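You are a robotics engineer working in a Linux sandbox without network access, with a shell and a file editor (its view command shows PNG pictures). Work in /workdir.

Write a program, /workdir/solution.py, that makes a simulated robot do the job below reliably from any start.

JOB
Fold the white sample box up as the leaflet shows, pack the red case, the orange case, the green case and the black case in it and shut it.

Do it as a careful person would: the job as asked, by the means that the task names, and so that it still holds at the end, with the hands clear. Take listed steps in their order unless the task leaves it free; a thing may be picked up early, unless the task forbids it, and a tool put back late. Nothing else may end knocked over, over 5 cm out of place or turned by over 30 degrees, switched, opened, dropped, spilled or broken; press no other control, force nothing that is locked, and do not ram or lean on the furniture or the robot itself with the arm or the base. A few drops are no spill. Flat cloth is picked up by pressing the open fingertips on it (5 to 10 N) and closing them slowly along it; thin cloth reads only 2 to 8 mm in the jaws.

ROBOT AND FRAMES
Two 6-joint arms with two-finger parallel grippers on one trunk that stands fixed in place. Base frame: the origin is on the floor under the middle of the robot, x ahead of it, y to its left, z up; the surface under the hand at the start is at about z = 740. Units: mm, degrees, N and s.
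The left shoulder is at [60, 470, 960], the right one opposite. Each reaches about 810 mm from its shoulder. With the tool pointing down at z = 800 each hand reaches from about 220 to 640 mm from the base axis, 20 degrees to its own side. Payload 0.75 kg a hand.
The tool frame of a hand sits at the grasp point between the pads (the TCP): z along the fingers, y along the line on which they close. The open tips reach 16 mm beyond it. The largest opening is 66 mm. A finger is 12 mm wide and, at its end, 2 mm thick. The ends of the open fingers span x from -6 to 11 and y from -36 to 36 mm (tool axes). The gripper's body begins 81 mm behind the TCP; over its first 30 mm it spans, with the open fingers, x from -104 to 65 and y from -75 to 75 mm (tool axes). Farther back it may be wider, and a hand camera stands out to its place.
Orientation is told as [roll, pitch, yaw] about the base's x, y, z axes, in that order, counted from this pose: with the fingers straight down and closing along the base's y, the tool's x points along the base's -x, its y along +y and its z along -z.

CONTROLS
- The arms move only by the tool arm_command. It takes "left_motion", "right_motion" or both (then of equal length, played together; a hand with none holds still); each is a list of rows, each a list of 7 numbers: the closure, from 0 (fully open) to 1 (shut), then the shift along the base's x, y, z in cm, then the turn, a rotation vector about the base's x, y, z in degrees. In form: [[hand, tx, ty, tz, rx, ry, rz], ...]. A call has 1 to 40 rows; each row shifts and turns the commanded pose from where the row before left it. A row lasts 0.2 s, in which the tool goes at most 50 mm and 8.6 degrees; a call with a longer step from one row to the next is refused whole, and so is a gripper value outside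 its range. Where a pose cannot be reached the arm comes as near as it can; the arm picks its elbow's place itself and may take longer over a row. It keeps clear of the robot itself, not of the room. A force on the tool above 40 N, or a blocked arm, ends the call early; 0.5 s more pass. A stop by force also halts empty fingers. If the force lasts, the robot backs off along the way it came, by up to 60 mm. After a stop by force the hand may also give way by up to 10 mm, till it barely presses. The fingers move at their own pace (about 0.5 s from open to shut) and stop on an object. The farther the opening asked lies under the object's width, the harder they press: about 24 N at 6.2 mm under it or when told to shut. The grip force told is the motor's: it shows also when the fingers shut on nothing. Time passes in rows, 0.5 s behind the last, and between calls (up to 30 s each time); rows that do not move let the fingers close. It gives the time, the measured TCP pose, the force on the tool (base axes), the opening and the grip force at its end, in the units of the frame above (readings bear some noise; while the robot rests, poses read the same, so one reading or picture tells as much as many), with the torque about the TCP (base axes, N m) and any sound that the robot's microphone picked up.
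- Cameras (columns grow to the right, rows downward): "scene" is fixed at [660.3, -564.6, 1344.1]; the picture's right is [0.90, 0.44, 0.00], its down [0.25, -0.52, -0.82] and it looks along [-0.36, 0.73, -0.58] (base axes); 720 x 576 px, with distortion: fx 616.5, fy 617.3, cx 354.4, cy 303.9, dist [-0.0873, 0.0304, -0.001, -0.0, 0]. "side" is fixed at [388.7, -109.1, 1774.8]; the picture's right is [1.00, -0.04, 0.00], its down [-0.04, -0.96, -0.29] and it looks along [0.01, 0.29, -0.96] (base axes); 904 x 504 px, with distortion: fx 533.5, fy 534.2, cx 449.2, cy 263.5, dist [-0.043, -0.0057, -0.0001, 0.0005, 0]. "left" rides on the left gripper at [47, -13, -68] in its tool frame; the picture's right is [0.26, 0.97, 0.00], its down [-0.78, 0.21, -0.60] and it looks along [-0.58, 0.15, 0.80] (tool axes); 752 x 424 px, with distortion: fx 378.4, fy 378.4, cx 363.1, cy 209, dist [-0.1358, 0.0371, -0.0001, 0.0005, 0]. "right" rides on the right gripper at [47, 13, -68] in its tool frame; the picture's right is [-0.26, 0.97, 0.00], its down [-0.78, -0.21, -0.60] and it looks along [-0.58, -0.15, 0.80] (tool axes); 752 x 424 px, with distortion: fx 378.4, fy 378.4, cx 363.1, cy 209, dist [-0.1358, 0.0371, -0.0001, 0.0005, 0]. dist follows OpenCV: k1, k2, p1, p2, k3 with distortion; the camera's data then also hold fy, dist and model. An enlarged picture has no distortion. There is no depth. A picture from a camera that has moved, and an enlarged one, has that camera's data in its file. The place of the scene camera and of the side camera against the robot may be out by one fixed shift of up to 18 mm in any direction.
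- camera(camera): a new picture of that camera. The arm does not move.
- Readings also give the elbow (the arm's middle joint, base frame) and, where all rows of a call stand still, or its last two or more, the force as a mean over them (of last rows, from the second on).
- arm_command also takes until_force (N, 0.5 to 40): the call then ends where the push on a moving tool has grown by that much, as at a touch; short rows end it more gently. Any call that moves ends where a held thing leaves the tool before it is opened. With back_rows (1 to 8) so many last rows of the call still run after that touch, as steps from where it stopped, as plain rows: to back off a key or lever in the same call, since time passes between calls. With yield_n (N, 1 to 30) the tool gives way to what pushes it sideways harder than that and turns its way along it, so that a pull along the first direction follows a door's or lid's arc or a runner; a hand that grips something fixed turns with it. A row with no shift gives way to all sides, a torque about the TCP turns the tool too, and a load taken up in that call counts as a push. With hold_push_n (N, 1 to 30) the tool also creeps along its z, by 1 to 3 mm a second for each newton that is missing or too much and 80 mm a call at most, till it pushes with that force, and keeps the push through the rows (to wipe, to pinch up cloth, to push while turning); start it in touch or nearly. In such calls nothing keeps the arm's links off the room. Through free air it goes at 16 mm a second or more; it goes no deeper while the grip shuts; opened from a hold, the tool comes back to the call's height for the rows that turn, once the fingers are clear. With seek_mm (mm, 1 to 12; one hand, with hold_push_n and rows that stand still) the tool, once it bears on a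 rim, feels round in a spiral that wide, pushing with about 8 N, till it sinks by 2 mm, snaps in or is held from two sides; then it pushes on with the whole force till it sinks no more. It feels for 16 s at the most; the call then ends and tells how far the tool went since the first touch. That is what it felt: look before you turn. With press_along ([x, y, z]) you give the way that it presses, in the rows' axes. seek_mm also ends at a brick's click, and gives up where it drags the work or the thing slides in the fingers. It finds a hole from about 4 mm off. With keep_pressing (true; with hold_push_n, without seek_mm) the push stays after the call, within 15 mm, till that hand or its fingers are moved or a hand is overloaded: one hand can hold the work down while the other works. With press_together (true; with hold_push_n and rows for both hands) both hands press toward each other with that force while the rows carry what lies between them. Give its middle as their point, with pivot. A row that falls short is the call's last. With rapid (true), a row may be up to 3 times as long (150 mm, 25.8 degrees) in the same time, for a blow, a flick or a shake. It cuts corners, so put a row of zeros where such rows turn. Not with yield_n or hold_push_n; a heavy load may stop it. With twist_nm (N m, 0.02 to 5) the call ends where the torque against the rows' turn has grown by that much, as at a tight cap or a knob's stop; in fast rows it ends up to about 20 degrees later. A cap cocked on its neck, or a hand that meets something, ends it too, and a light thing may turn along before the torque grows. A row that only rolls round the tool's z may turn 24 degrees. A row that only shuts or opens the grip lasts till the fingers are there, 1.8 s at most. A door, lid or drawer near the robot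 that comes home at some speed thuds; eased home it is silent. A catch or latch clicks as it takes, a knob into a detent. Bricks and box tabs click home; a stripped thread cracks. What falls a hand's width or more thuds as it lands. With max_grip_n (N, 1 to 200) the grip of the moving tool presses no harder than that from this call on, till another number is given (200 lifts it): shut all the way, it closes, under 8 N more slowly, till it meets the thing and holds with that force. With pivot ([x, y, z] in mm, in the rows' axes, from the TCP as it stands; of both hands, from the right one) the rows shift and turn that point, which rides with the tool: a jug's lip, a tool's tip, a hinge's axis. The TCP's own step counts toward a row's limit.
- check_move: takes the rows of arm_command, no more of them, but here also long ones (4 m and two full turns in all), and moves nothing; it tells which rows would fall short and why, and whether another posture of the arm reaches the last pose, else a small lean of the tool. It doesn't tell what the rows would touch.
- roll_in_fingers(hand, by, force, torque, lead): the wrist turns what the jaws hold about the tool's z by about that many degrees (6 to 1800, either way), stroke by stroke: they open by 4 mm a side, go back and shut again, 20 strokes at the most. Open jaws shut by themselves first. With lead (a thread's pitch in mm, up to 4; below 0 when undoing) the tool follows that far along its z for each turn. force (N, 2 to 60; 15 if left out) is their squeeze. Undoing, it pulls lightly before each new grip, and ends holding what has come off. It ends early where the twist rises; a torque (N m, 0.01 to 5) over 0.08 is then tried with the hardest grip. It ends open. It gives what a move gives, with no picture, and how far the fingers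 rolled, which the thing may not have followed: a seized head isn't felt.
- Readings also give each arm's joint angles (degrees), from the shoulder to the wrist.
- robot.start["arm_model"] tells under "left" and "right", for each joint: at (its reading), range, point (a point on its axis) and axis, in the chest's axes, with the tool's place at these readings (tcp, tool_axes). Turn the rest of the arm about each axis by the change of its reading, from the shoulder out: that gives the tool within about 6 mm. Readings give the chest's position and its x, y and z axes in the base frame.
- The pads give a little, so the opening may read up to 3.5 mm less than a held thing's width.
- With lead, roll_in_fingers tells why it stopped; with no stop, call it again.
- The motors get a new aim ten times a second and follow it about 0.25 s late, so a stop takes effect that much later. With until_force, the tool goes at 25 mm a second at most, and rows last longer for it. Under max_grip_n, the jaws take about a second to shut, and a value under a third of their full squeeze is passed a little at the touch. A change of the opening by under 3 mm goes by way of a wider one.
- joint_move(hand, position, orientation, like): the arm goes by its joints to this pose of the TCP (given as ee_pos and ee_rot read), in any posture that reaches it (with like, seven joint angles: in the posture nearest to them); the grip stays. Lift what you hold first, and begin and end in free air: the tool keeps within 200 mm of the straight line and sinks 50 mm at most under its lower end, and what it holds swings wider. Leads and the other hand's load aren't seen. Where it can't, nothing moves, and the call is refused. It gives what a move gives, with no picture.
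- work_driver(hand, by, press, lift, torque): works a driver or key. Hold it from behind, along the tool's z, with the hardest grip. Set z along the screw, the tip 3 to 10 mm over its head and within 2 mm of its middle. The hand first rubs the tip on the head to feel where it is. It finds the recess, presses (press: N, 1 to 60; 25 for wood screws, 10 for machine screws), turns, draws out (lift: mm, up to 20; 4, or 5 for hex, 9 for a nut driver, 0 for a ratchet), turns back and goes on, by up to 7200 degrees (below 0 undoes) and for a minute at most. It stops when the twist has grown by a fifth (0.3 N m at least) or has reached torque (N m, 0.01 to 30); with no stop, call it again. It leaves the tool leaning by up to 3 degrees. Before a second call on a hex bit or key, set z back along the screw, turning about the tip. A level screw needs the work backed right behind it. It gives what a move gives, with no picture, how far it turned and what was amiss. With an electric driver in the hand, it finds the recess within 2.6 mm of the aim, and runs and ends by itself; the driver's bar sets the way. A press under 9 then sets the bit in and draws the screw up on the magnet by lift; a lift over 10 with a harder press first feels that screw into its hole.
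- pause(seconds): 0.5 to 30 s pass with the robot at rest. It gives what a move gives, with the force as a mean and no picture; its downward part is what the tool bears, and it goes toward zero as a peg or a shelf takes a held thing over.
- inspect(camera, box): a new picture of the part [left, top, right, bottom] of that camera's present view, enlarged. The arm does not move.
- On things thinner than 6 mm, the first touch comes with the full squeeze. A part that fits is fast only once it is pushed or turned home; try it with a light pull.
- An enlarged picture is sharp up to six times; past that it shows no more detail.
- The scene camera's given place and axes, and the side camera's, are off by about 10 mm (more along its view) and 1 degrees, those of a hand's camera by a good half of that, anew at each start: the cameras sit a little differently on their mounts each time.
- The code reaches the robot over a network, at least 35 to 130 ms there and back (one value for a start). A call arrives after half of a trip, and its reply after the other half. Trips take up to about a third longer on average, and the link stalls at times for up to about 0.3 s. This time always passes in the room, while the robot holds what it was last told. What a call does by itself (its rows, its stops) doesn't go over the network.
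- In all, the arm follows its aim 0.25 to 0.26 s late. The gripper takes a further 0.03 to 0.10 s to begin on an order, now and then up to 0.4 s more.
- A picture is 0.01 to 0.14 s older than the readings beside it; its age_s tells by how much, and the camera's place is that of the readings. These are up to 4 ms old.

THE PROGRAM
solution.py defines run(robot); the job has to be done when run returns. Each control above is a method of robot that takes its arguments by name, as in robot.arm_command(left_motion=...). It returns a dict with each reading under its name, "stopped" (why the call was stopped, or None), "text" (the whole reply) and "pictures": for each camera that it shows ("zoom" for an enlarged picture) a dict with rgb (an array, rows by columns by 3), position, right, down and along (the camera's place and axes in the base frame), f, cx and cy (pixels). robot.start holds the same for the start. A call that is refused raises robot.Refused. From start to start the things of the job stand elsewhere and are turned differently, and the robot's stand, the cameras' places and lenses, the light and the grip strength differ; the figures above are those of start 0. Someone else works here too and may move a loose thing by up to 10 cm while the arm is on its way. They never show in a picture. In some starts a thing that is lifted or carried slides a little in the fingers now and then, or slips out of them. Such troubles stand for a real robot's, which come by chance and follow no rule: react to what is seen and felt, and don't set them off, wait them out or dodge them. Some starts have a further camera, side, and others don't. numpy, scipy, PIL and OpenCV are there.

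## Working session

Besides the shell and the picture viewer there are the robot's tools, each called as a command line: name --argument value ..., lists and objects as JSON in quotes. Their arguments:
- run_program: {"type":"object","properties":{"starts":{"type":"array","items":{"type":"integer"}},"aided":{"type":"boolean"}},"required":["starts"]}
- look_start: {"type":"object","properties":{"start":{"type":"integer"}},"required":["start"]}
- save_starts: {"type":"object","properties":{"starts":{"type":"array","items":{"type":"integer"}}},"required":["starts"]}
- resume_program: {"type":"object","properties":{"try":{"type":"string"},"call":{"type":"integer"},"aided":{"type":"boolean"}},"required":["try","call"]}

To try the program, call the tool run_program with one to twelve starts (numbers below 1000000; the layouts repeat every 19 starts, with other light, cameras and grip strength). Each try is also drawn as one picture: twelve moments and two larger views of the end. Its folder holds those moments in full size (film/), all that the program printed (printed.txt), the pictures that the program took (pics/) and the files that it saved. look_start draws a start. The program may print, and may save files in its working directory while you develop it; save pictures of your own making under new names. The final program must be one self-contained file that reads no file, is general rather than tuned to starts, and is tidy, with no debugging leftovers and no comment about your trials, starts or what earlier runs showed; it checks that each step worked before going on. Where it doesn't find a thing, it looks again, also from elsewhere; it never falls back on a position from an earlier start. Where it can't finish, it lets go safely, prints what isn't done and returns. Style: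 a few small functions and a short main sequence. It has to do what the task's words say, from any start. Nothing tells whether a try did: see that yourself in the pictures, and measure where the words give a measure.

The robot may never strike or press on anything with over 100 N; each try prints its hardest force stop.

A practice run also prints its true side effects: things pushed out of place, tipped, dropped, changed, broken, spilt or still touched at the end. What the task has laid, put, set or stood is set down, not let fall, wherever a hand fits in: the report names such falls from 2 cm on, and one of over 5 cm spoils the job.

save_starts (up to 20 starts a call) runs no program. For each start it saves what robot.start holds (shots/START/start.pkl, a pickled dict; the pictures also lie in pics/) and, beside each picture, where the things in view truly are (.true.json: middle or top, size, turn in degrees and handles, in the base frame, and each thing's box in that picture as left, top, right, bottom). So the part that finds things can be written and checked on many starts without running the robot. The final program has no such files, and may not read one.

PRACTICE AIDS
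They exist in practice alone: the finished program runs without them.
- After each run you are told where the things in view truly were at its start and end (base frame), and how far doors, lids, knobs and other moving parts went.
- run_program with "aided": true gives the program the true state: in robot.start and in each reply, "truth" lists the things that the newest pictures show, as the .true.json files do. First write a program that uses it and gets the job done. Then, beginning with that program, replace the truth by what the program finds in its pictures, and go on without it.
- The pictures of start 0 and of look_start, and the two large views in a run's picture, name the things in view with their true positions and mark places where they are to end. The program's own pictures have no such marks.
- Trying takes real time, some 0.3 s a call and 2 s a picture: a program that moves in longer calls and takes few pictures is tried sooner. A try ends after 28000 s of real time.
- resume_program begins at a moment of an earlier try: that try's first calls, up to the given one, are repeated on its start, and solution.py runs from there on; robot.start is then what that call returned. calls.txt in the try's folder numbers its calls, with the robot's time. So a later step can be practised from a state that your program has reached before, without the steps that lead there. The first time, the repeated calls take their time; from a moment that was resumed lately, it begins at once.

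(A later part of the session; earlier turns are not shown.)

```bash
cd /workdir; cat src/f_steps.py
```

```text
# ---------------------------------------------------------------- the tray
FINGER_PLACES = np.array([(-138, 0), (138, 0), (0, -168)])      # where a finger comes down beside the blank
FOLDS = {  # length of the flap, angle at which it should stay, angle to which it is bent for that
    'side': (42.8, 78, 146), 'rim': (47.1, 12, 146), 'wing': (34.6, 85, 160), 'flap': (35.5, 91, 168)}


def outlooks(world):
    """Pictures of the table: from the fixed cameras with the arms out of the way, then from the hands."""
    for arm in world.arms.values():
        arm.park()
    yield from map(world.view, world.misses)
    for arm in world.arms.values():
        for x, y in ((420, 200), (420, 0), (560, 100)):
            world.aim(arm, np.array([x, y * arm.sign, TABLE]), 380)
            yield world.view(arm.side)
        arm.park()


def find_blank(world):
    first = [View(name, world.robot.start['pictures'][name]) for name in world.misses]
    for view in itertools.chain(first, outlooks(world)):
        for y in (150, -150):
            world.place(430, y, 0)
            if world.look(view, shift=260, spin=180):
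                return
    raise Failed('the flat box was not found')


def outline(points):
    return cv2.convexHull(np.array(points, 'f4')[:, :2].copy())


def depth_in(hull, point):
    return cv2.pointPolygonTest(hull, (float(point[0]), float(point[1])), True)


def crowding(world, shape, pose, fingers):
    """How far the cases would be in the way of the box, or of fingers beside it, if it stood at this pose."""
    cases = [apply(np.linalg.inv(pose), case[:3, 3]) for case in world.cases.values()]
    return sum(max(depth_in(shape, case) + 42, 65 - np.linalg.norm(case[:2] - fingers, axis=1).min(), 0) for case in cases)


def footprint(world):
    return outline(apply(np.linalg.inv(world.box()), world.corners()))


def choose_station(world, arm):
    """A pose for folding, near the blank's own: well within the arm's reach, off the robot and clear of the cases."""
    def cost(pose):
        across, along, _ = apply(np.linalg.inv(box), pose[:3, 3])
        return max(across * np.sign(box[0, 0]), .3 * abs(across)) + .2 * abs(along) + 3 * max(380 - pose[0, 3], 0) + \
            1.5 * crowding(world, shape, pose, FINGER_PLACES) + 1.5 * max(np.linalg.norm((pose[:3, 3] - arm.shoulder)[:2]) - 415, 0)

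    box, shape = world.box(), footprint(world)
    return min((frame(box[:3, :3], spot) for spot in level_grid((400, 230 * arm.sign), 110, box[2, 3], 10).reshape(-1, 3)), key=cost)


def survey(world):
    """Find the box and the cases, and choose the hand that folds and a clear place for that."""
    find_blank(world)
    arm = min(world.arms.values(), key=lambda arm: np.linalg.norm(world.state[:3] - arm.shoulder))
    arm.partner.park()
    world.calibrate(arm)
    arm.park()
    for view in map(world.view, world.misses):
        world.look(view, shift=27, spin=6)
        note_cases(world, view)
    world.table = outline([*world.corners(), *(case[:3, 3] for case in world.cases.values())])
    world.station = choose_station(world, arm)
    log('station', world.station[:2, 3], {c: p[:2, 3] for c, p in world.cases.items()})  #D
    return arm


def attempt(move, arm, *details):
    """Make a move on the box; if the arm is stopped, let go and rise."""
    try:
        return move(arm, *details)
    except Failed as failure:
        log('FAIL', failure)  #D
        arm.retreat()


def handiest(arm, poses_for):
    """The stance that suits the wrist better for the fingertip poses of a move."""
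    def merit(stance):
        poses = poses_for(stance)
        return min(5, *map(arm.slack, poses)) - .01 * abs(arm.joints_for(poses[0])[5])

    return max((1, -1), key=merit)


def rolling(place, stance):
    """Poses that a hand passes through in a stroke."""
    return [jaws(place, stance, INNER, -22, 0, roll, 40)[0] for roll in (0, 30, 40, 45, 50)]


def drag(arm, start, end):
    """Slide the empty box over the table with the fingertips pressed on its bottom."""
    def at(point, z, push=0., pull=0.):
        pose, width, force = jaws(frame(turn(Z * heading(start - arm.shoulder)), point), 1, MIDDLE, 0, z, 0, 30, push)
        return pose, width, force + pull * unit(end - start)

    perform(arm, [(0, [at(start, 70)]), (100, [at(start, 9)]), (50, [at(start, 1), at(start, HALF, 13)]),
                  (80, [at(start + (end - start) * share, HALF, 13, 5) for share in (.1, 1)] + [at(end, HALF, 13)]),
                  (100, [at(end, 4), at(end, 70)])])


def slide(arm, start, end, walls):
    """Pinch one of these side walls and slide the box to another pose."""
    grips = [hand_pose((np.sign(PANELS[wall][1][0]) * 88, 5, 22), (0, -sin(tilt), -cos(tilt)), X * stance)
             for tilt in (0, 10, -10, 20, -20, 30, -30) for wall in walls for stance in (1, -1)]
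    stages = [advance(start, gap(start, end) * share) for share in (0, .5, 1)]
    grip = max(grips, key=lambda grip: min(6, *(arm.slack(pose @ grip) for pose in stages)) -
               .1 * max(np.ptp([arm.joints_for(pose @ grip)[5] for pose in stages]) - 150, 0))
    arm.swing(shifted(start @ grip, Z * 45), 32)
    arm.follow([start @ grip])
    arm.follow([start @ grip], 0)
    arm.follow([pose @ grip for pose in stages[1:]], speed=110, free=False)
    arm.follow([arm.tip], 26, free=False)
    arm.follow([shifted(arm.tip, Z * 60)], free=False)


def bring(world, arm, goal, spin=12, near=28):
    """Bring the box to a pose unless it is near it. While it is flat, it is only shifted."""
    for slack in (1, 1.3, 1.6):
        box, walls = world.box(), [wall for wall in ('side+', 'side-') if world.angle(wall) > 65]
        end = frame((goal if walls else box)[:3, :3], np.r_[goal[:2, 3], box[2, 3]])
        if np.linalg.norm(gap(box, end)[:2]) < near * slack and abs(gap(box, end)[5]) < spin * slack:
            return
        log('bring', gap(box, end))  #D
        if walls:
            attempt(slide, arm, box, end, walls)
        else:
            attempt(drag, arm, box[:3, 3], end[:3, 3])
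        world.place(*end[:2, 3], heading(end[:, 0]))
        world.doubt(4, *walls)
        world.track(arm)


def flat_hinge(box, name):
    return hinge(panel_frames(box, np.zeros(len(NAMES) - 1)), name)


def stroke_slack(arm, box, name):
    return max(min(map(arm.slack, rolling(flat_hinge(box, name), stance))) for stance in (1, -1))


def bring_for(world, arm, name):
    """Bring the box to its station, turned just so far that the wrist can roll for a stroke on this flap."""
    def cost(pose):
        return abs(gap(world.station, pose)[5]) + 16 * pose[0, 1] + 20 * max(5 - stroke_slack(arm, pose, name), 0)

    goal = min((world.station @ frame(turn(Z * spin)) for spin in range(-40, 41, 4)), key=cost)
    bring(world, arm, goal, 16 if stroke_slack(arm, world.box(), name) > 0 else 4)


def angles_of(name, most=108):
    return [{name: angle} for angle in range(-6, most, 3)]


def fold(world, arm, name):
    """Work a flap over, stroke by stroke, until it stays up."""
    length, wanted, peak = FOLDS[name.strip('+-')]
    for count in range(18):
        rest = world.angle(name) + .86 * world.angle('inner') * (name == 'rim')
        if rest > wanted * (1 - .03 * max(count - 5, 0)):
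            return
        bring_for(world, arm, name)
        place = hinge(world.frames(), name)
        stance = handiest(arm, functools.partial(rolling, place))
        log('fold', name, '%.0f' % rest, stance)  #D
        if rest > 58 and peak > 146:
            attempt(sweep, arm, place, stance, length, rest, peak, 10)
        else:
            attempt(stroke, arm, place, stance, length, rest, 146, 10 * (name[:4] == 'side'), (0, 0, -1.5, -1.5, -3, -3, 1.5, 1.5)[count % 8], CAP(count))
        world.doubt(6, *(child for child in NAMES if PANELS[child][0] == name and 'ear' in child))
        world.track(arm, angles_of(name))
    raise Failed(f'the {name} fold does not stay up')


def fold_ear(world, arm, name):
    for _ in range(4):
        bring(world, arm, world.station, 16)
        path_for = functools.partial(ear_path, world.box(), name, world.angle(name))
        log('ear', name)  #D
        attempt(perform, arm, path_for(handiest(arm, lambda stance: [stage[0][0] for _, stage in path_for(stance)])))
        world.doubt(6, PANELS[name][0])
        world.track(arm, angles_of(name), 36, 25)
        if world.angle(name) > 55:
            return
    raise Failed(f'the {name} does not stay in')


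FRONT_MOVES = {  # path, hand, leans of the hand with the best first, and usual details of the path
    'roll': (roll_path, 'right', (30, 35, 40), (55, 85)), 'raise': (raise_path, 'right', (30, 35, 40), (0, 15)),
    'nip': (nip_path, 'right', (30, 35, 40), (55, 125)),
    'pin': (pin_path, 'left', (15, 5), (100,)), 'hold': (hold_path, 'left', (15, 10), (55, 110))}


def front_way(world, box, move):
    """How easy the best way of making a move on the front wall is, its stance and its lean."""
    path, side, leans, details = FRONT_MOVES[move]
    arm, rated = world.arms[side], []
    for (rank, lean), stance in itertools.product(enumerate(leans), (1, -1)):
        poses = [point[0] for point in path(flat_hinge(box, 'front'), stance, lean, *details)]
        inward = poses[-1][:3, 0] @ box[:3, 0] * arm.sign < 0
        rated.append((min(arm.ease(poses[1:-1:2] + poses[-1:]), 4) - .1 * rank - 1.5 * (not inward), stance, lean))
    return max(rated)


def front_station(world):
    """A pose near the box's own, clear of the cases, at which one hand reaches the front wall and the other the bottom."""
    def cost(pose):
        move = gap(box, pose)
        return .15 * np.linalg.norm(move[:2]) + .2 * abs(move[5]) + .15 * pose[1, 3] + \
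            sum(crowding(world, shape, advance(box, move * share), FINGER_PLACES[2:]) for share in (.35, .7, 1))

    box, shape = world.box(), footprint(world)
    poses = [frame(turn(Z * yaw), spot) for yaw in (15, 25, 35, 45) for spot in level_grid((400, 140, 0), 100, box[2, 3], 20).reshape(-1, 3)
             if spot[0] > 330 and np.linalg.norm(spot - world.arms['right'].shoulder) < 790]
    for pose in sorted(poses, key=cost):
        if all(front_way(world, pose, move)[0] > 2 for move in FRONT_MOVES):
            return pose
    raise Failed('there is no place where both hands reach the box')


def front_angles(world):
    """Angles of the front wall and of the inner wall against the table."""
    return world.angle('front'), sum(map(world.angle, ('front', 'rim', 'inner')))


def front_path(world, move):
    """The path of a move as a function of its details, for the box's pose at that time."""
    _, stance, lean = front_way(world, world.box(), move)
    log(move, _, stance, lean, np.array(front_angles(world)))  #D
    return lambda *details: FRONT_MOVES[move][0](flat_hinge(world.box(), 'front'), stance, lean, *details)


def pin(arm, world, inside):
    """Hold the box's bottom down."""
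    path = front_path(world, 'pin')(inside)
    perform(arm, [(0, path[:1]), (100, path[1:2]), (50, path[2:])])
    where(world, arm, 'pin')  #D
    return True


def approach(arm, world, move, *more):
    """Look at the front wall from the start of a move and go in; gives the rest of its path."""
    path_for = front_path(world, move)
    perform(arm, [(0, path_for(*front_angles(world), *more)[:1])])
    world.loosen(3, 1.5)
    world.look(world.view(arm.side), widest=20)
    CHEAT(world)  #D
    path = path_for(*front_angles(world), *more)
    perform(arm, [(100, path[:2])])
    arm.settle(path[1][0], 2, 2)
    return path[2:]


def raise_front(arm, world):
    path = approach(arm, world, 'raise')
    PLAY(arm, 45, path[:-3], 'pl', (2, 5, 8, 10, 13))  #D
    arm.robot.pause(seconds=8)
    perform(arm, [(70, path[-3:])])


def roll(arm, world, move, *more, upto=None):
    path = approach(arm, world, move, *more)[:upto]
    PLAY(arm, 35, path, 'p' + move[0], (3, 5, 6, 7, 8, 9, 10) if move == 'roll' else (1, 2, 3, 4, 5, 6))  #D
    arm.robot.pause(seconds=3)
    arm.follow([arm.tip], max(34, arm.grip), free=False)
    arm.retreat()


def hold_front(arm, world):
    """Hold the box down with the front wall upright."""
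    path = front_path(world, 'hold')(*front_angles(world))
    perform(arm, [(0, path[:1]), (80, path[1:2])])
    arm.settle(path[1][0], 2, 1)
    PLAY(arm, 45, path[2:], 'ph', (2,))  #D
    for name in ('front', 'front ear+', 'front ear-'):
        world.expect(name, 90, 5)
    return True


def calibrate_both(world):
    for arm in world.arms.values():
        if arm not in world.calibrated:
            arm.partner.park()
            world.calibrate(arm)


SPRUNG = [{'front': front, 'rim': rim, 'inner': inner}
          for rim, inner in ((15, 0), (38, 0), (62, 0), (70, 40)) for front in range(0, 96, 3)] + [{'front': 90, 'rim': 90, 'inner': 90}]


def locked(world):
    return world.angle('front') > 82 and world.angle('rim') + world.angle('inner') > 160


def lock_front(world):
    """Raise the front wall and roll the inner wall down over the ears until its tabs hold."""
    left, right = world.arms.values()
    world.station = front_station(world)
    log('station', world.station[:2, 3], heading(world.station[:, 0]))  #D
    rolls = 0
    for count in range(7):
        bring(world, left, world.station, 7, 14)
        calibrate_both(world)
        right.park()
        front, slope = front_angles(world)
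        mode = 'raise' if front < 38 else MODE(rolls, slope - front)
        rolls += mode != 'raise'
        log('MODE', mode)  #D
        if rolls > 4: break
        if attempt(hold_front, left, world) if mode == 'held' else attempt(pin, left, world, 48 if mode == 'raise' else 100):
            if mode == 'raise':
                attempt(raise_front, right, world)
            elif mode == 'nip':
                attempt(roll, right, world, 'nip')
            else:
                attempt(functools.partial(roll, upto=7 if mode == 'part' else None), right, world, 'roll', 6 * (mode == 'held'))
            left.follow([left.tip], left.width + 10, free=False)
            left.retreat()
        right.park()
        for name, angle in (('side+', 84), ('side-', 84), ('front ear+', 80), ('front ear-', 80)):
            world.expect(name, angle, 7)
        world.track(left, SPRUNG)
        SNAP(left, 'pz')  #D
        if locked(world):
            log('LOCKED')  #D
            return
    raise Failed('the front wall does not lock')


def fold_tray(world, arm):
    for name in sorted(('side+', 'side-'), key=lambda name: -min(stroke_slack(arm, world.station, name), 5)):
        fold(world, arm, name)
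    for name in ('front ear+', 'back ear+', 'back ear-', 'front ear-'):
        fold_ear(world, arm, name)
    if variant() == 2: return  #D
    fold(world, arm, 'rim')
    lock_front(world)
```

```bash
cd /workdir; cat src/d_see.py
```

```text
# ---------------------------------------------------------------- seeing
SURE = .55                                  # share of the box's edges that a picture must confirm


def camera_pose(picture):
    return frame(np.array([picture['right'], picture['down'], picture['along']]).T, picture['position'])


def project(picture, camera, points):
    p = (np.asarray(points) - camera[:3, 3]) @ camera[:3, :3]
    depth = np.maximum(p[..., 2], 1e-3)
    x, y = p[..., 0] / depth, p[..., 1] / depth
    k1, k2, p1, p2, k3 = picture.get('dist', np.zeros(5))
    r = np.minimum(x * x + y * y, 3)
    scale = 1 + r * (k1 + r * (k2 + r * k3))
    u = x * scale + 2 * p1 * x * y + p2 * (r + 2 * x * x)
    v = y * scale + 2 * p2 * x * y + p1 * (r + 2 * y * y)
    return np.stack([picture['f'] * u + picture['cx'], picture.get('fy', picture['f']) * v + picture['cy']], -1)


def sample(image, pixels):
    pixels = np.clip(pixels, -9, 9999).astype('f4')
    return cv2.remap(image, pixels[..., 0], pixels[..., 1], cv2.INTER_LINEAR, borderMode=cv2.BORDER_REPLICATE)


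def disc(size):
    return cv2.getStructuringElement(cv2.MORPH_ELLIPSE, (size, size))


class View:
    """A picture prepared for finding the card's edges."""

    def __init__(self, name, picture):
        self.name, self.picture = name, picture
        rgb = picture['rgb'].astype('f4')
        blue = cv2.GaussianBlur(rgb[..., 2], (0, 0), .8)
        top = np.percentile(blue, 97)
        self.white = blue / top
        self.bright = cv2.GaussianBlur(rgb.max(2), (0, 0), .8) / top
        dark = cv2.morphologyEx((self.bright < .36).astype('u1'), cv2.MORPH_OPEN, disc(13))
        self.robot = cv2.dilate(dark, disc(9))

    def normals(self, camera, points, along, outward):
        """Pixels of edge points, the edges' normals there, and pixels moved along them per mm in x, y, z."""
        pixels = project(self.picture, camera, points)
        slopes = np.stack([project(self.picture, camera, points + e * .1) - pixels for e in np.eye(3)], 2) * 10
        tangent = unit(np.einsum('nij,nj->ni', slopes, along))
        normal = np.c_[tangent[:, 1], -tangent[:, 0]]
        normal *= np.sign(np.einsum('ni,nij,nj->n', normal, slopes, outward))[:, None]
        return pixels, normal, np.einsum('ni,nij->nj', normal, slopes)

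    def inside(self, pixels):
        return ((pixels > 3) & (pixels < np.array(self.white.shape[::-1]) - 4)).all(-1)

    def clear(self, pixels):
        """Which pixels lie in the picture and off the robot."""
        rows = pixels if pixels.ndim == 3 else np.r_[pixels, [[0, 0]]][None]
        return self.inside(pixels) & (sample(self.robot, rows) == 0).ravel()[:pixels[..., 0].size].reshape(pixels.shape[:-1])

    def steps(self, pixels, normal, reach, fingers=False):
        """Distance along each normal to the likeliest step from light to dark, and its height (0 for none)."""
        span = np.arange(-np.ceil(reach.max()) - 2, np.ceil(reach.max()) + 2.1, .5)
        line = pixels[:, None] + normal[:, None] * span[:, None]
        value = sample(np.minimum(self.bright, .6) if fingers else self.white, line)
        drop, span, rows = value[:, :-4] - value[:, 4:], span[2:-2], np.arange(len(pixels))
        drop = drop * (self.inside(line) if fingers else self.clear(line))[:, 2:-2]
        nearness = np.where(abs(span) <= reach[:, None], 1 - .5 * (span / reach[:, None]) ** 2, 0)
        best = np.clip(np.argmax((np.minimum(drop, .22) + .05 * drop) * nearness, 1), 2, len(span) - 3)
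        for _ in range(3):
            uphill = np.sign(drop[rows, best + 1] - drop[rows, best - 1]).astype(int)
            best = np.clip(best + uphill * (drop[rows, best + uphill] > drop[rows, best]), 2, len(span) - 3)
        a, b, c = (drop[rows, best + k] for k in (-1, 0, 1))
        offset = span[best] + .25 * np.clip((a - c) / (a - 2 * b + c - 1e-9), -2, 2)
        return offset, b * ((b > .07) & (a > 0) & (c > 0) & (abs(offset) < reach + 1))


def level_grid(centre, reach, height, step):
    """Points on a level plane round a centre; rows run along x and columns along y."""
    span = np.arange(-reach, reach + step / 2, step)
    return np.stack(np.meshgrid(centre[0] + span, centre[1] + span, [height], indexing='ij'), -1)[:, :, 0]


def slot(name):
    """Where a crease's angle sits in the state."""
    return 5 + NAMES.index(name)


def carried(owners, creases):
    """Which of these panels turn with any of the creases."""
    return CARRIED_BY[owners][:, [NAMES.index(name) - 1 for name in creases]].any(1)


class World:
    """Joint estimate of the box's pose, its crease angles and the errors of arms and cameras."""
    POSE, ANGLES = slice(0, 6), slice(6, 20)
    ERRORS = {'left': slice(20, 37), 'right': slice(37, 54), 'scene': slice(54, 60), 'side': slice(60, 66)}

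    def __init__(self, robot):
        self.robot = robot
        self.state = np.zeros(66)
        fixed = [12, 12, 20, 1, 1, 1]
        self.cov = np.diag(np.r_[np.zeros(20), ARM_SIGMA, ARM_SIGMA, fixed, fixed] ** 2)
        self.arms = {side: Arm(robot, side, self.state[self.ERRORS[side]]) for side in ('left', 'right')}
        self.arms['left'].partner, self.arms['right'].partner = self.arms['right'], self.arms['left']
        self.misses = {name: 0 for name in ('scene', 'side') if name in robot.start['pictures']}
        self.calibrated, self.cases, self.table, self.station = [], {}, None, None

    def box(self, state=None):
        s = self.state if state is None else state
        return frame(turn(Z * s[5]), s[:3])

    def frames(self, state=None):
        s = self.state if state is None else state
        return panel_frames(self.box(s), s[self.ANGLES])

    def corners(self):
        return np.concatenate([apply(pose, np.c_[outline, np.zeros(len(outline))])
                               for pose, (*_, outline) in zip(self.frames(), PANELS.values())])

    def angle(self, name):
        return self.state[slot(name)]

    def expect(self, name, angle, sigma):
        k = slot(name)
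        self.state[k], self.cov[k], self.cov[:, k] = angle, 0, 0
        self.cov[k, k] = sigma ** 2

    def doubt(self, sigma, *names):
        for name in names:
            self.expect(name, self.angle(name), sigma)

    def loosen(self, shift, spin):
        """Allow for the box having slid on the table."""
        self.cov[[0, 1, 5], [0, 1, 5]] += np.array([shift, shift, spin]) ** 2
        k = 6 + np.flatnonzero(CARRIED_BY[1:] @ (abs(self.state[self.ANGLES]) > 3))
        self.cov[k, k] += 1.2 ** 2

    def place(self, x, y, yaw):
        self.state[self.POSE] = x, y, TABLE + HALF, 0, 0, yaw

    def view(self, name, points=None, margin=0.):
        """A new picture; from a fixed camera, an enlarged one of the place round these points."""
        if name in self.arms:
            k = np.arange(66)[self.ERRORS[name]][:11]
            self.cov[k, k] += np.r_[.03, .03, .03, .08, .08, .08, 0, 0, .3, .3, .3] ** 2
        elif points is not None:
            whole = self.robot.start['pictures'][name]
            size = np.array(whole['rgb'].shape[1::-1])
            around = np.concatenate([points + margin * way for way in (X, -X, Y, -Y)])
            pixels = np.clip(project(whole, self.camera(name, whole), around), 0, size)
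            half = size * np.clip(np.ptp(pixels, axis=0) / size / 2, .09, .5).max()
            middle = np.clip((pixels.min(0) + pixels.max(0)) / 2, half, size - half)
            part = [int(round(v)) for v in np.r_[middle - half, middle + half]]
            return View(name, self.robot.inspect(camera=name, box=part)['pictures']['zoom'])
        return View(name, self.robot.camera(camera=name)['pictures'][name])

    def camera(self, name, picture, state=None):
        errors = (self.state if state is None else state)[self.ERRORS[name]]
        if name not in self.arms:
            return camera_pose(picture) @ frame(turn(errors[3:]), errors[:3])
        arm = self.arms[name]
        q = solve_joints(arm.shoulder, camera_pose(picture) @ np.linalg.inv(arm.mount))
        return arm.true_tool(q, errors) @ arm.true_mount(errors)

    def pixels(self, view, points):
        return project(view.picture, self.camera(view.name, view.picture), points)

    def pose_slopes(self, pose_of, part):
        """How a pose shifts and turns with each number of one part of the state."""
        pose, slopes = pose_of(self.state), np.zeros((6, 66))
        for k in range(66)[part]:
            slopes[:, k] = gap(pose, pose_of(self.state + .05 * (np.arange(66) == k))) / .05
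        return slopes

    @staticmethod
    def rigid_rows(slope, points, centre):
        return np.c_[slope, np.radians(np.cross(points - centre, slope))]

    def card_rows(self, view, state, camera, slopes):
        """Pixels and normals of the visible card edges, and how they move with the state."""
        frames = self.frames(state)
        owners, points, along, outward = box_edges(frames, camera)
        pixels, normal, slope = view.normals(camera, points, along, outward)
        rows = -self.rigid_rows(slope, points, camera[:3, 3]) @ slopes
        rows[:, self.POSE] = self.rigid_rows(slope, points, state[:3])
        for k, panel in enumerate(NAMES[1:]):
            point, axis = crease(panel)
            moment = np.radians(np.cross(points - apply(frames[k + 1], point), slope))
            rows[:, 6 + k] = moment @ frames[k + 1][:3, :3] @ axis * CARRIED_BY[owners, k]
        keep = view.clear(pixels)
        return pixels[keep], normal[keep], rows[keep], owners[keep]

    def finger_rows(self, view, state, mount, slopes):
        points, along, inward = finger_edges(self.arms[view.name].width)
        pixels, normal, slope = view.normals(mount, points, along, inward)
        rows, keep = -self.rigid_rows(slope, points, mount[:3, 3]) @ slopes, view.inside(pixels)
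        return pixels[keep], normal[keep], rows[keep], np.zeros(keep.sum(), int)

    def fit(self, view, state, widest, skip=(), fingers=False):
        """Pull the estimate onto the edges in a picture; gives state, covariance, and hit and panel per edge point."""
        def camera(s):
            return self.arms[view.name].true_mount(s[part]) if fingers else self.camera(view.name, view.picture, s)

        part = self.ERRORS[view.name]
        slopes = self.pose_slopes(camera, part)
        for limit in [r for r in (45, 45, 30, 30, 20, 20, 14, 10, 7, 5, 3, 3) if r <= widest]:
            edges = (self.finger_rows if fingers else self.card_rows)(view, state, camera(state), slopes)
            pixels, normal, rows, owners = (values[~carried(edges[3], skip)] for values in edges)
            if len(pixels) < 12:
                return self.state.copy(), self.cov, np.zeros(0, bool), np.zeros(0, int)
            reach = np.minimum(3 + 2.5 * np.sqrt(np.einsum('ij,ij->i', rows @ self.cov, rows)), limit)
            offset, height = view.steps(pixels, normal, reach, fingers)
            target, miss = offset + rows @ (state - self.state), offset * .5
            for _ in range(4):
                weight = (height > 0) / (1 + (miss / (reach / 4)) ** 2) / (1 + reach / 3) ** 2
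                cov = np.linalg.solve(np.eye(66) + self.cov @ ((rows.T * weight) @ rows), self.cov)
                change = cov @ (rows.T @ (weight * target))
                miss = target - rows @ change
            state = self.state + change
        return state, (cov + cov.T) / 2, (height > 0) & (abs(miss) < 1.3), owners

    def search(self, view, shift, spin, skip):
        """The few poses of the box, this near to the present one, whose edges best match the picture."""
        camera, step = self.camera(view.name, view.picture), 3 if shift < 60 else 5
        owners, points, _, outward = box_edges(self.frames(), camera)
        chosen, eye, count = np.flatnonzero(~carried(owners, skip))[::step - 1], camera[:3, 3], int(shift / step)
        grid = level_grid(self.state, shift + 350, TABLE + 3, step)
        pixels = self.pixels(view, grid)
        white = np.where(view.clear(pixels), sample(view.white, pixels), np.float32('nan'))
        windows, found = np.lib.stride_tricks.sliding_window_view(white, (2 * count + 1,) * 2), []
        for yaw in np.arange(-spin, spin + 1, 2.5):
            sides = []
            for probe in (-step - .5, step + .5):
                rays = apply(about(self.state[:3], Z * yaw), points[chosen] + outward[chosen] * probe) - eye
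                cells = (eye + rays * (TABLE + 3 - eye[2]) / rays[:, 2:] - grid[0, 0])[:, :2] / step - count
                sides.append(windows[tuple(np.clip(cells.round(), 0, len(windows) - 1).astype(int).T)])
            score = np.nansum(np.clip(sides[0] - sides[1], 0, .25) - .08, 0)
            found.append((score.max(), yaw, *(np.array(divmod(score.argmax(), len(score))) - count) * step))
        peaks = sorted(f for k, f in enumerate(found) if f == max(found[max(k - 2, 0):k + 3]))[-3:]
        return [self.state + np.r_[x, y, 0, 0, 0, yaw, np.zeros(60)]
                for score, yaw, x, y in peaks if score >= min(peaks[-1][0], .7 * peaks[-1][0])]

    def likeliest(self, view, state, guesses):
        """The two guesses at some crease angles whose edges show best in the picture."""
        camera, scores = self.camera(view.name, view.picture, state), []
        for guess in guesses:
            owners, *edges = box_edges(self.frames(self.guessed(state, guess)), camera)
            pixels, normal, _ = view.normals(camera, *edges)
            keep = carried(owners, guess) & view.clear(pixels)
            heights = view.steps(pixels[keep], normal[keep], np.full(keep.sum(), 2.5))[1] if keep.any() else 0
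            scores.append(np.sum(np.minimum(heights, .25) - .06))
        peaks = [k for k in np.argsort(scores) if scores[k] == max(scores[max(k - 2, 0):k + 3])]
        return [guesses[k] for k in peaks[-2:]]

    @staticmethod
    def guessed(state, guess):
        out = state.copy()
        out[[slot(name) for name in guess]] = list(guess.values())
        return out

    def look(self, view, guesses=({},), shift=0, spin=0, widest=14):
        """Update the estimate from a picture, seeking the box this far round its place and trying guesses at some
        crease angles. Tells whether its edges were found."""
        before, fits, loose = (self.state.copy(), self.cov.copy()), [], guesses[0]
        if shift:
            self.loosen(shift / 2, spin / 2)
        starts = self.search(view, shift, spin, loose) if shift else [before[0]]
        if loose:
            poses = [self.fit(view, start, widest, loose) for start in starts]
            starts = [max(poses, key=lambda fit: fit[2].sum() - .5 * len(fit[2]))[0]]
        for guess in self.likeliest(view, starts[0], guesses) if loose else guesses:
            for panel, angle in guess.items():
                self.expect(panel, angle, 5)
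            for start in starts:
                state, cov, hits, owners = self.fit(view, self.guessed(start, guess), widest)
                own = hits[carried(owners, loose)] if loose else hits
                share = min(hits.sum() / max(len(hits), 40 + shift), own.sum() / max(len(own), 24) + .15)
                fits.append((hits.sum() - .5 * len(hits) + 30 * (share > SURE), share, state, cov))
        _, share, state, cov = max(fits, key=lambda fit: fit[0])
        DEBUG(self, view, state, share)  #D
        self.state[:], self.cov = (state, cov) if share > SURE else before
        return share > SURE

    def aim(self, arm, point, distance=250., spin=0., lean=(0, 0)):
        """Point a hand's camera at a point, leaning the hand outward as far as its reach needs."""
        outward, poses = turn(Z * heading(point - arm.shoulder)), []
        for far in np.arange(0, 1.5, .25):
            pose = hand_pose(Z * 0, outward @ [lean[0] + far * .7, lean[1], -1], outward @ turn(Z * spin / (1 + far)) @ Y)
            poses.append(arm.viewing(pose, point, distance + 60 * far))
        arm.swing(max(poses, key=lambda pose: min(arm.slack(pose), 2)), OPEN)

    def calibrate(self, arm):
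        """Learn where a hand and its camera truly are by looking at the box from several sides."""
        views, good = [(270, 0, (0, 0)), (220, 50, (.1, .5)), (220, -50, (.1, -.5)), (200, 0, (-.2, 0)), (200, 90, (.6, 0))], 0
        for distance, spin, lean in views:
            self.aim(arm, apply(self.box(), (0, -10, 0)), distance, spin, lean)
            view = self.view(arm.side)
            if not good:
                state, cov, hits, _ = self.fit(view, self.state.copy(), 45, fingers=True)
                if hits.sum() > .45 * max(len(hits), 30):
                    self.state[:], self.cov = state, cov
            good += good and self.look(view, widest=45) or self.look(view, shift=57, spin=12, widest=45) or \
                self.look(view, shift=140, spin=30, widest=45)
        log('calibrated', good, arm.errors)  #D
        if good < 3:
            raise Failed(f'the {arm.side} camera did not find the box')
        self.calibrated.append(arm)

    def track(self, arm, guesses=({},), shift=27, spin=12):
        """Find the box anew after touching it: with a fixed camera if one sees it, and then with the hand's."""
        middle = np.r_[np.mean([PANELS[name][1] for name in guesses[0]] or [(0, 0)], 0) * .8, 15]
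        for patience, turned in ((2, 0), (9, 40), (9, -40)):
            for name in sorted(self.misses, key=self.misses.get):
                if self.misses[name] < patience:
                    if self.look(self.view(name, self.corners(), shift), guesses, shift, spin):
                        self.misses[name] = 0
                        self.look(self.view(arm.side), widest=20)
                        return
                    self.misses[name] += 1
            self.aim(arm, apply(self.box(), middle), 225 + shift, turned)
            if self.look(self.view(arm.side), guesses, shift, spin, 20):
                return
            shift, spin = 130, 45
        raise Failed('the box was lost from sight')


# ---------------------------------------------------------------- the table and the cases
CASE, LABEL = (46., 17.), (34., 22.)        # a case's width and height, and its label's sides
COLOURS = {'red': (.67, .28, .23), 'orange': (.93, .57, .25), 'green': (.34, .62, .45), 'black': (.25, .22, .21)}
WORKSPACE = np.array([450., 0., TABLE])


def tint(paint):
    """Hue and brightness of a paint, given as a share of the label's white."""
    return np.r_[(paint - paint.mean()) / (np.linalg.norm(paint - paint.mean()) + .1), paint.max()]


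def cases_in(world, view, centre=WORKSPACE, reach=560, top=TABLE + CASE[1]):
    """The cases in a picture, found by their white labels: colour -> pose on the table."""
    grid, found = level_grid(centre, reach, top, 1.), []
    pixels = world.pixels(view, grid)
    rgb = sample(view.picture['rgb'], pixels).astype('f4') * view.inside(pixels)[..., None]
    pale = cv2.morphologyEx(rgb.min(2), cv2.MORPH_CLOSE, disc(3))
    for level in np.linspace(.4, .85, 10) * pale.max():
        for outline in cv2.findContours((pale > level).astype('u1'), cv2.RETR_LIST, cv2.CHAIN_APPROX_SIMPLE)[0]:
            (column, row), sides, angle = cv2.minAreaRect(outline)
            misfit = np.hypot(max(sides) - LABEL[0], min(sides) - LABEL[1])
            if misfit > 7 or cv2.contourArea(cv2.convexHull(outline)) < .82 * np.prod(sides):
                continue
            pose = frame(turn(Z * (90 * (sides[0] > sides[1]) - angle)), grid[0, 0] * [1, 1, 0] + [row, column, TABLE])
            ring, label = (apply(pose, [(x, y * s, 0) for x in np.linspace(-14, 14, 8) for s in (-1, 1)]) for y in (17, 8))
            ring, label = (sample(rgb, (points - grid[0, 0])[None, :, 1::-1])[0] for points in (ring, label))
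            white = np.percentile(label, 70, axis=0) + 1
            paint = np.median(ring, 0) / white
            misfit += 25 * (ring / white).std(0).mean() + 20 * max(paint.min() - .45, 0)
            if misfit < 8 and paint.min() < .65:
                found.append((misfit, pose, paint))
    found.sort(key=lambda case: case[0])
    found = [case for k, case in enumerate(found) if all(np.linalg.norm((case[1] - other[1])[:3, 3]) > 30 for other in found[:k])]
    PAINTS(found)  #D
    unlike = np.array([[np.linalg.norm(tint(paint) - tint(np.array(usual))) for *_, paint in found] for usual in COLOURS.values()])
    return {list(COLOURS)[i]: found[k][1] for i, k in zip(*linear_sum_assignment(np.minimum(unlike, .3))) if unlike[i, k] < .3}
```

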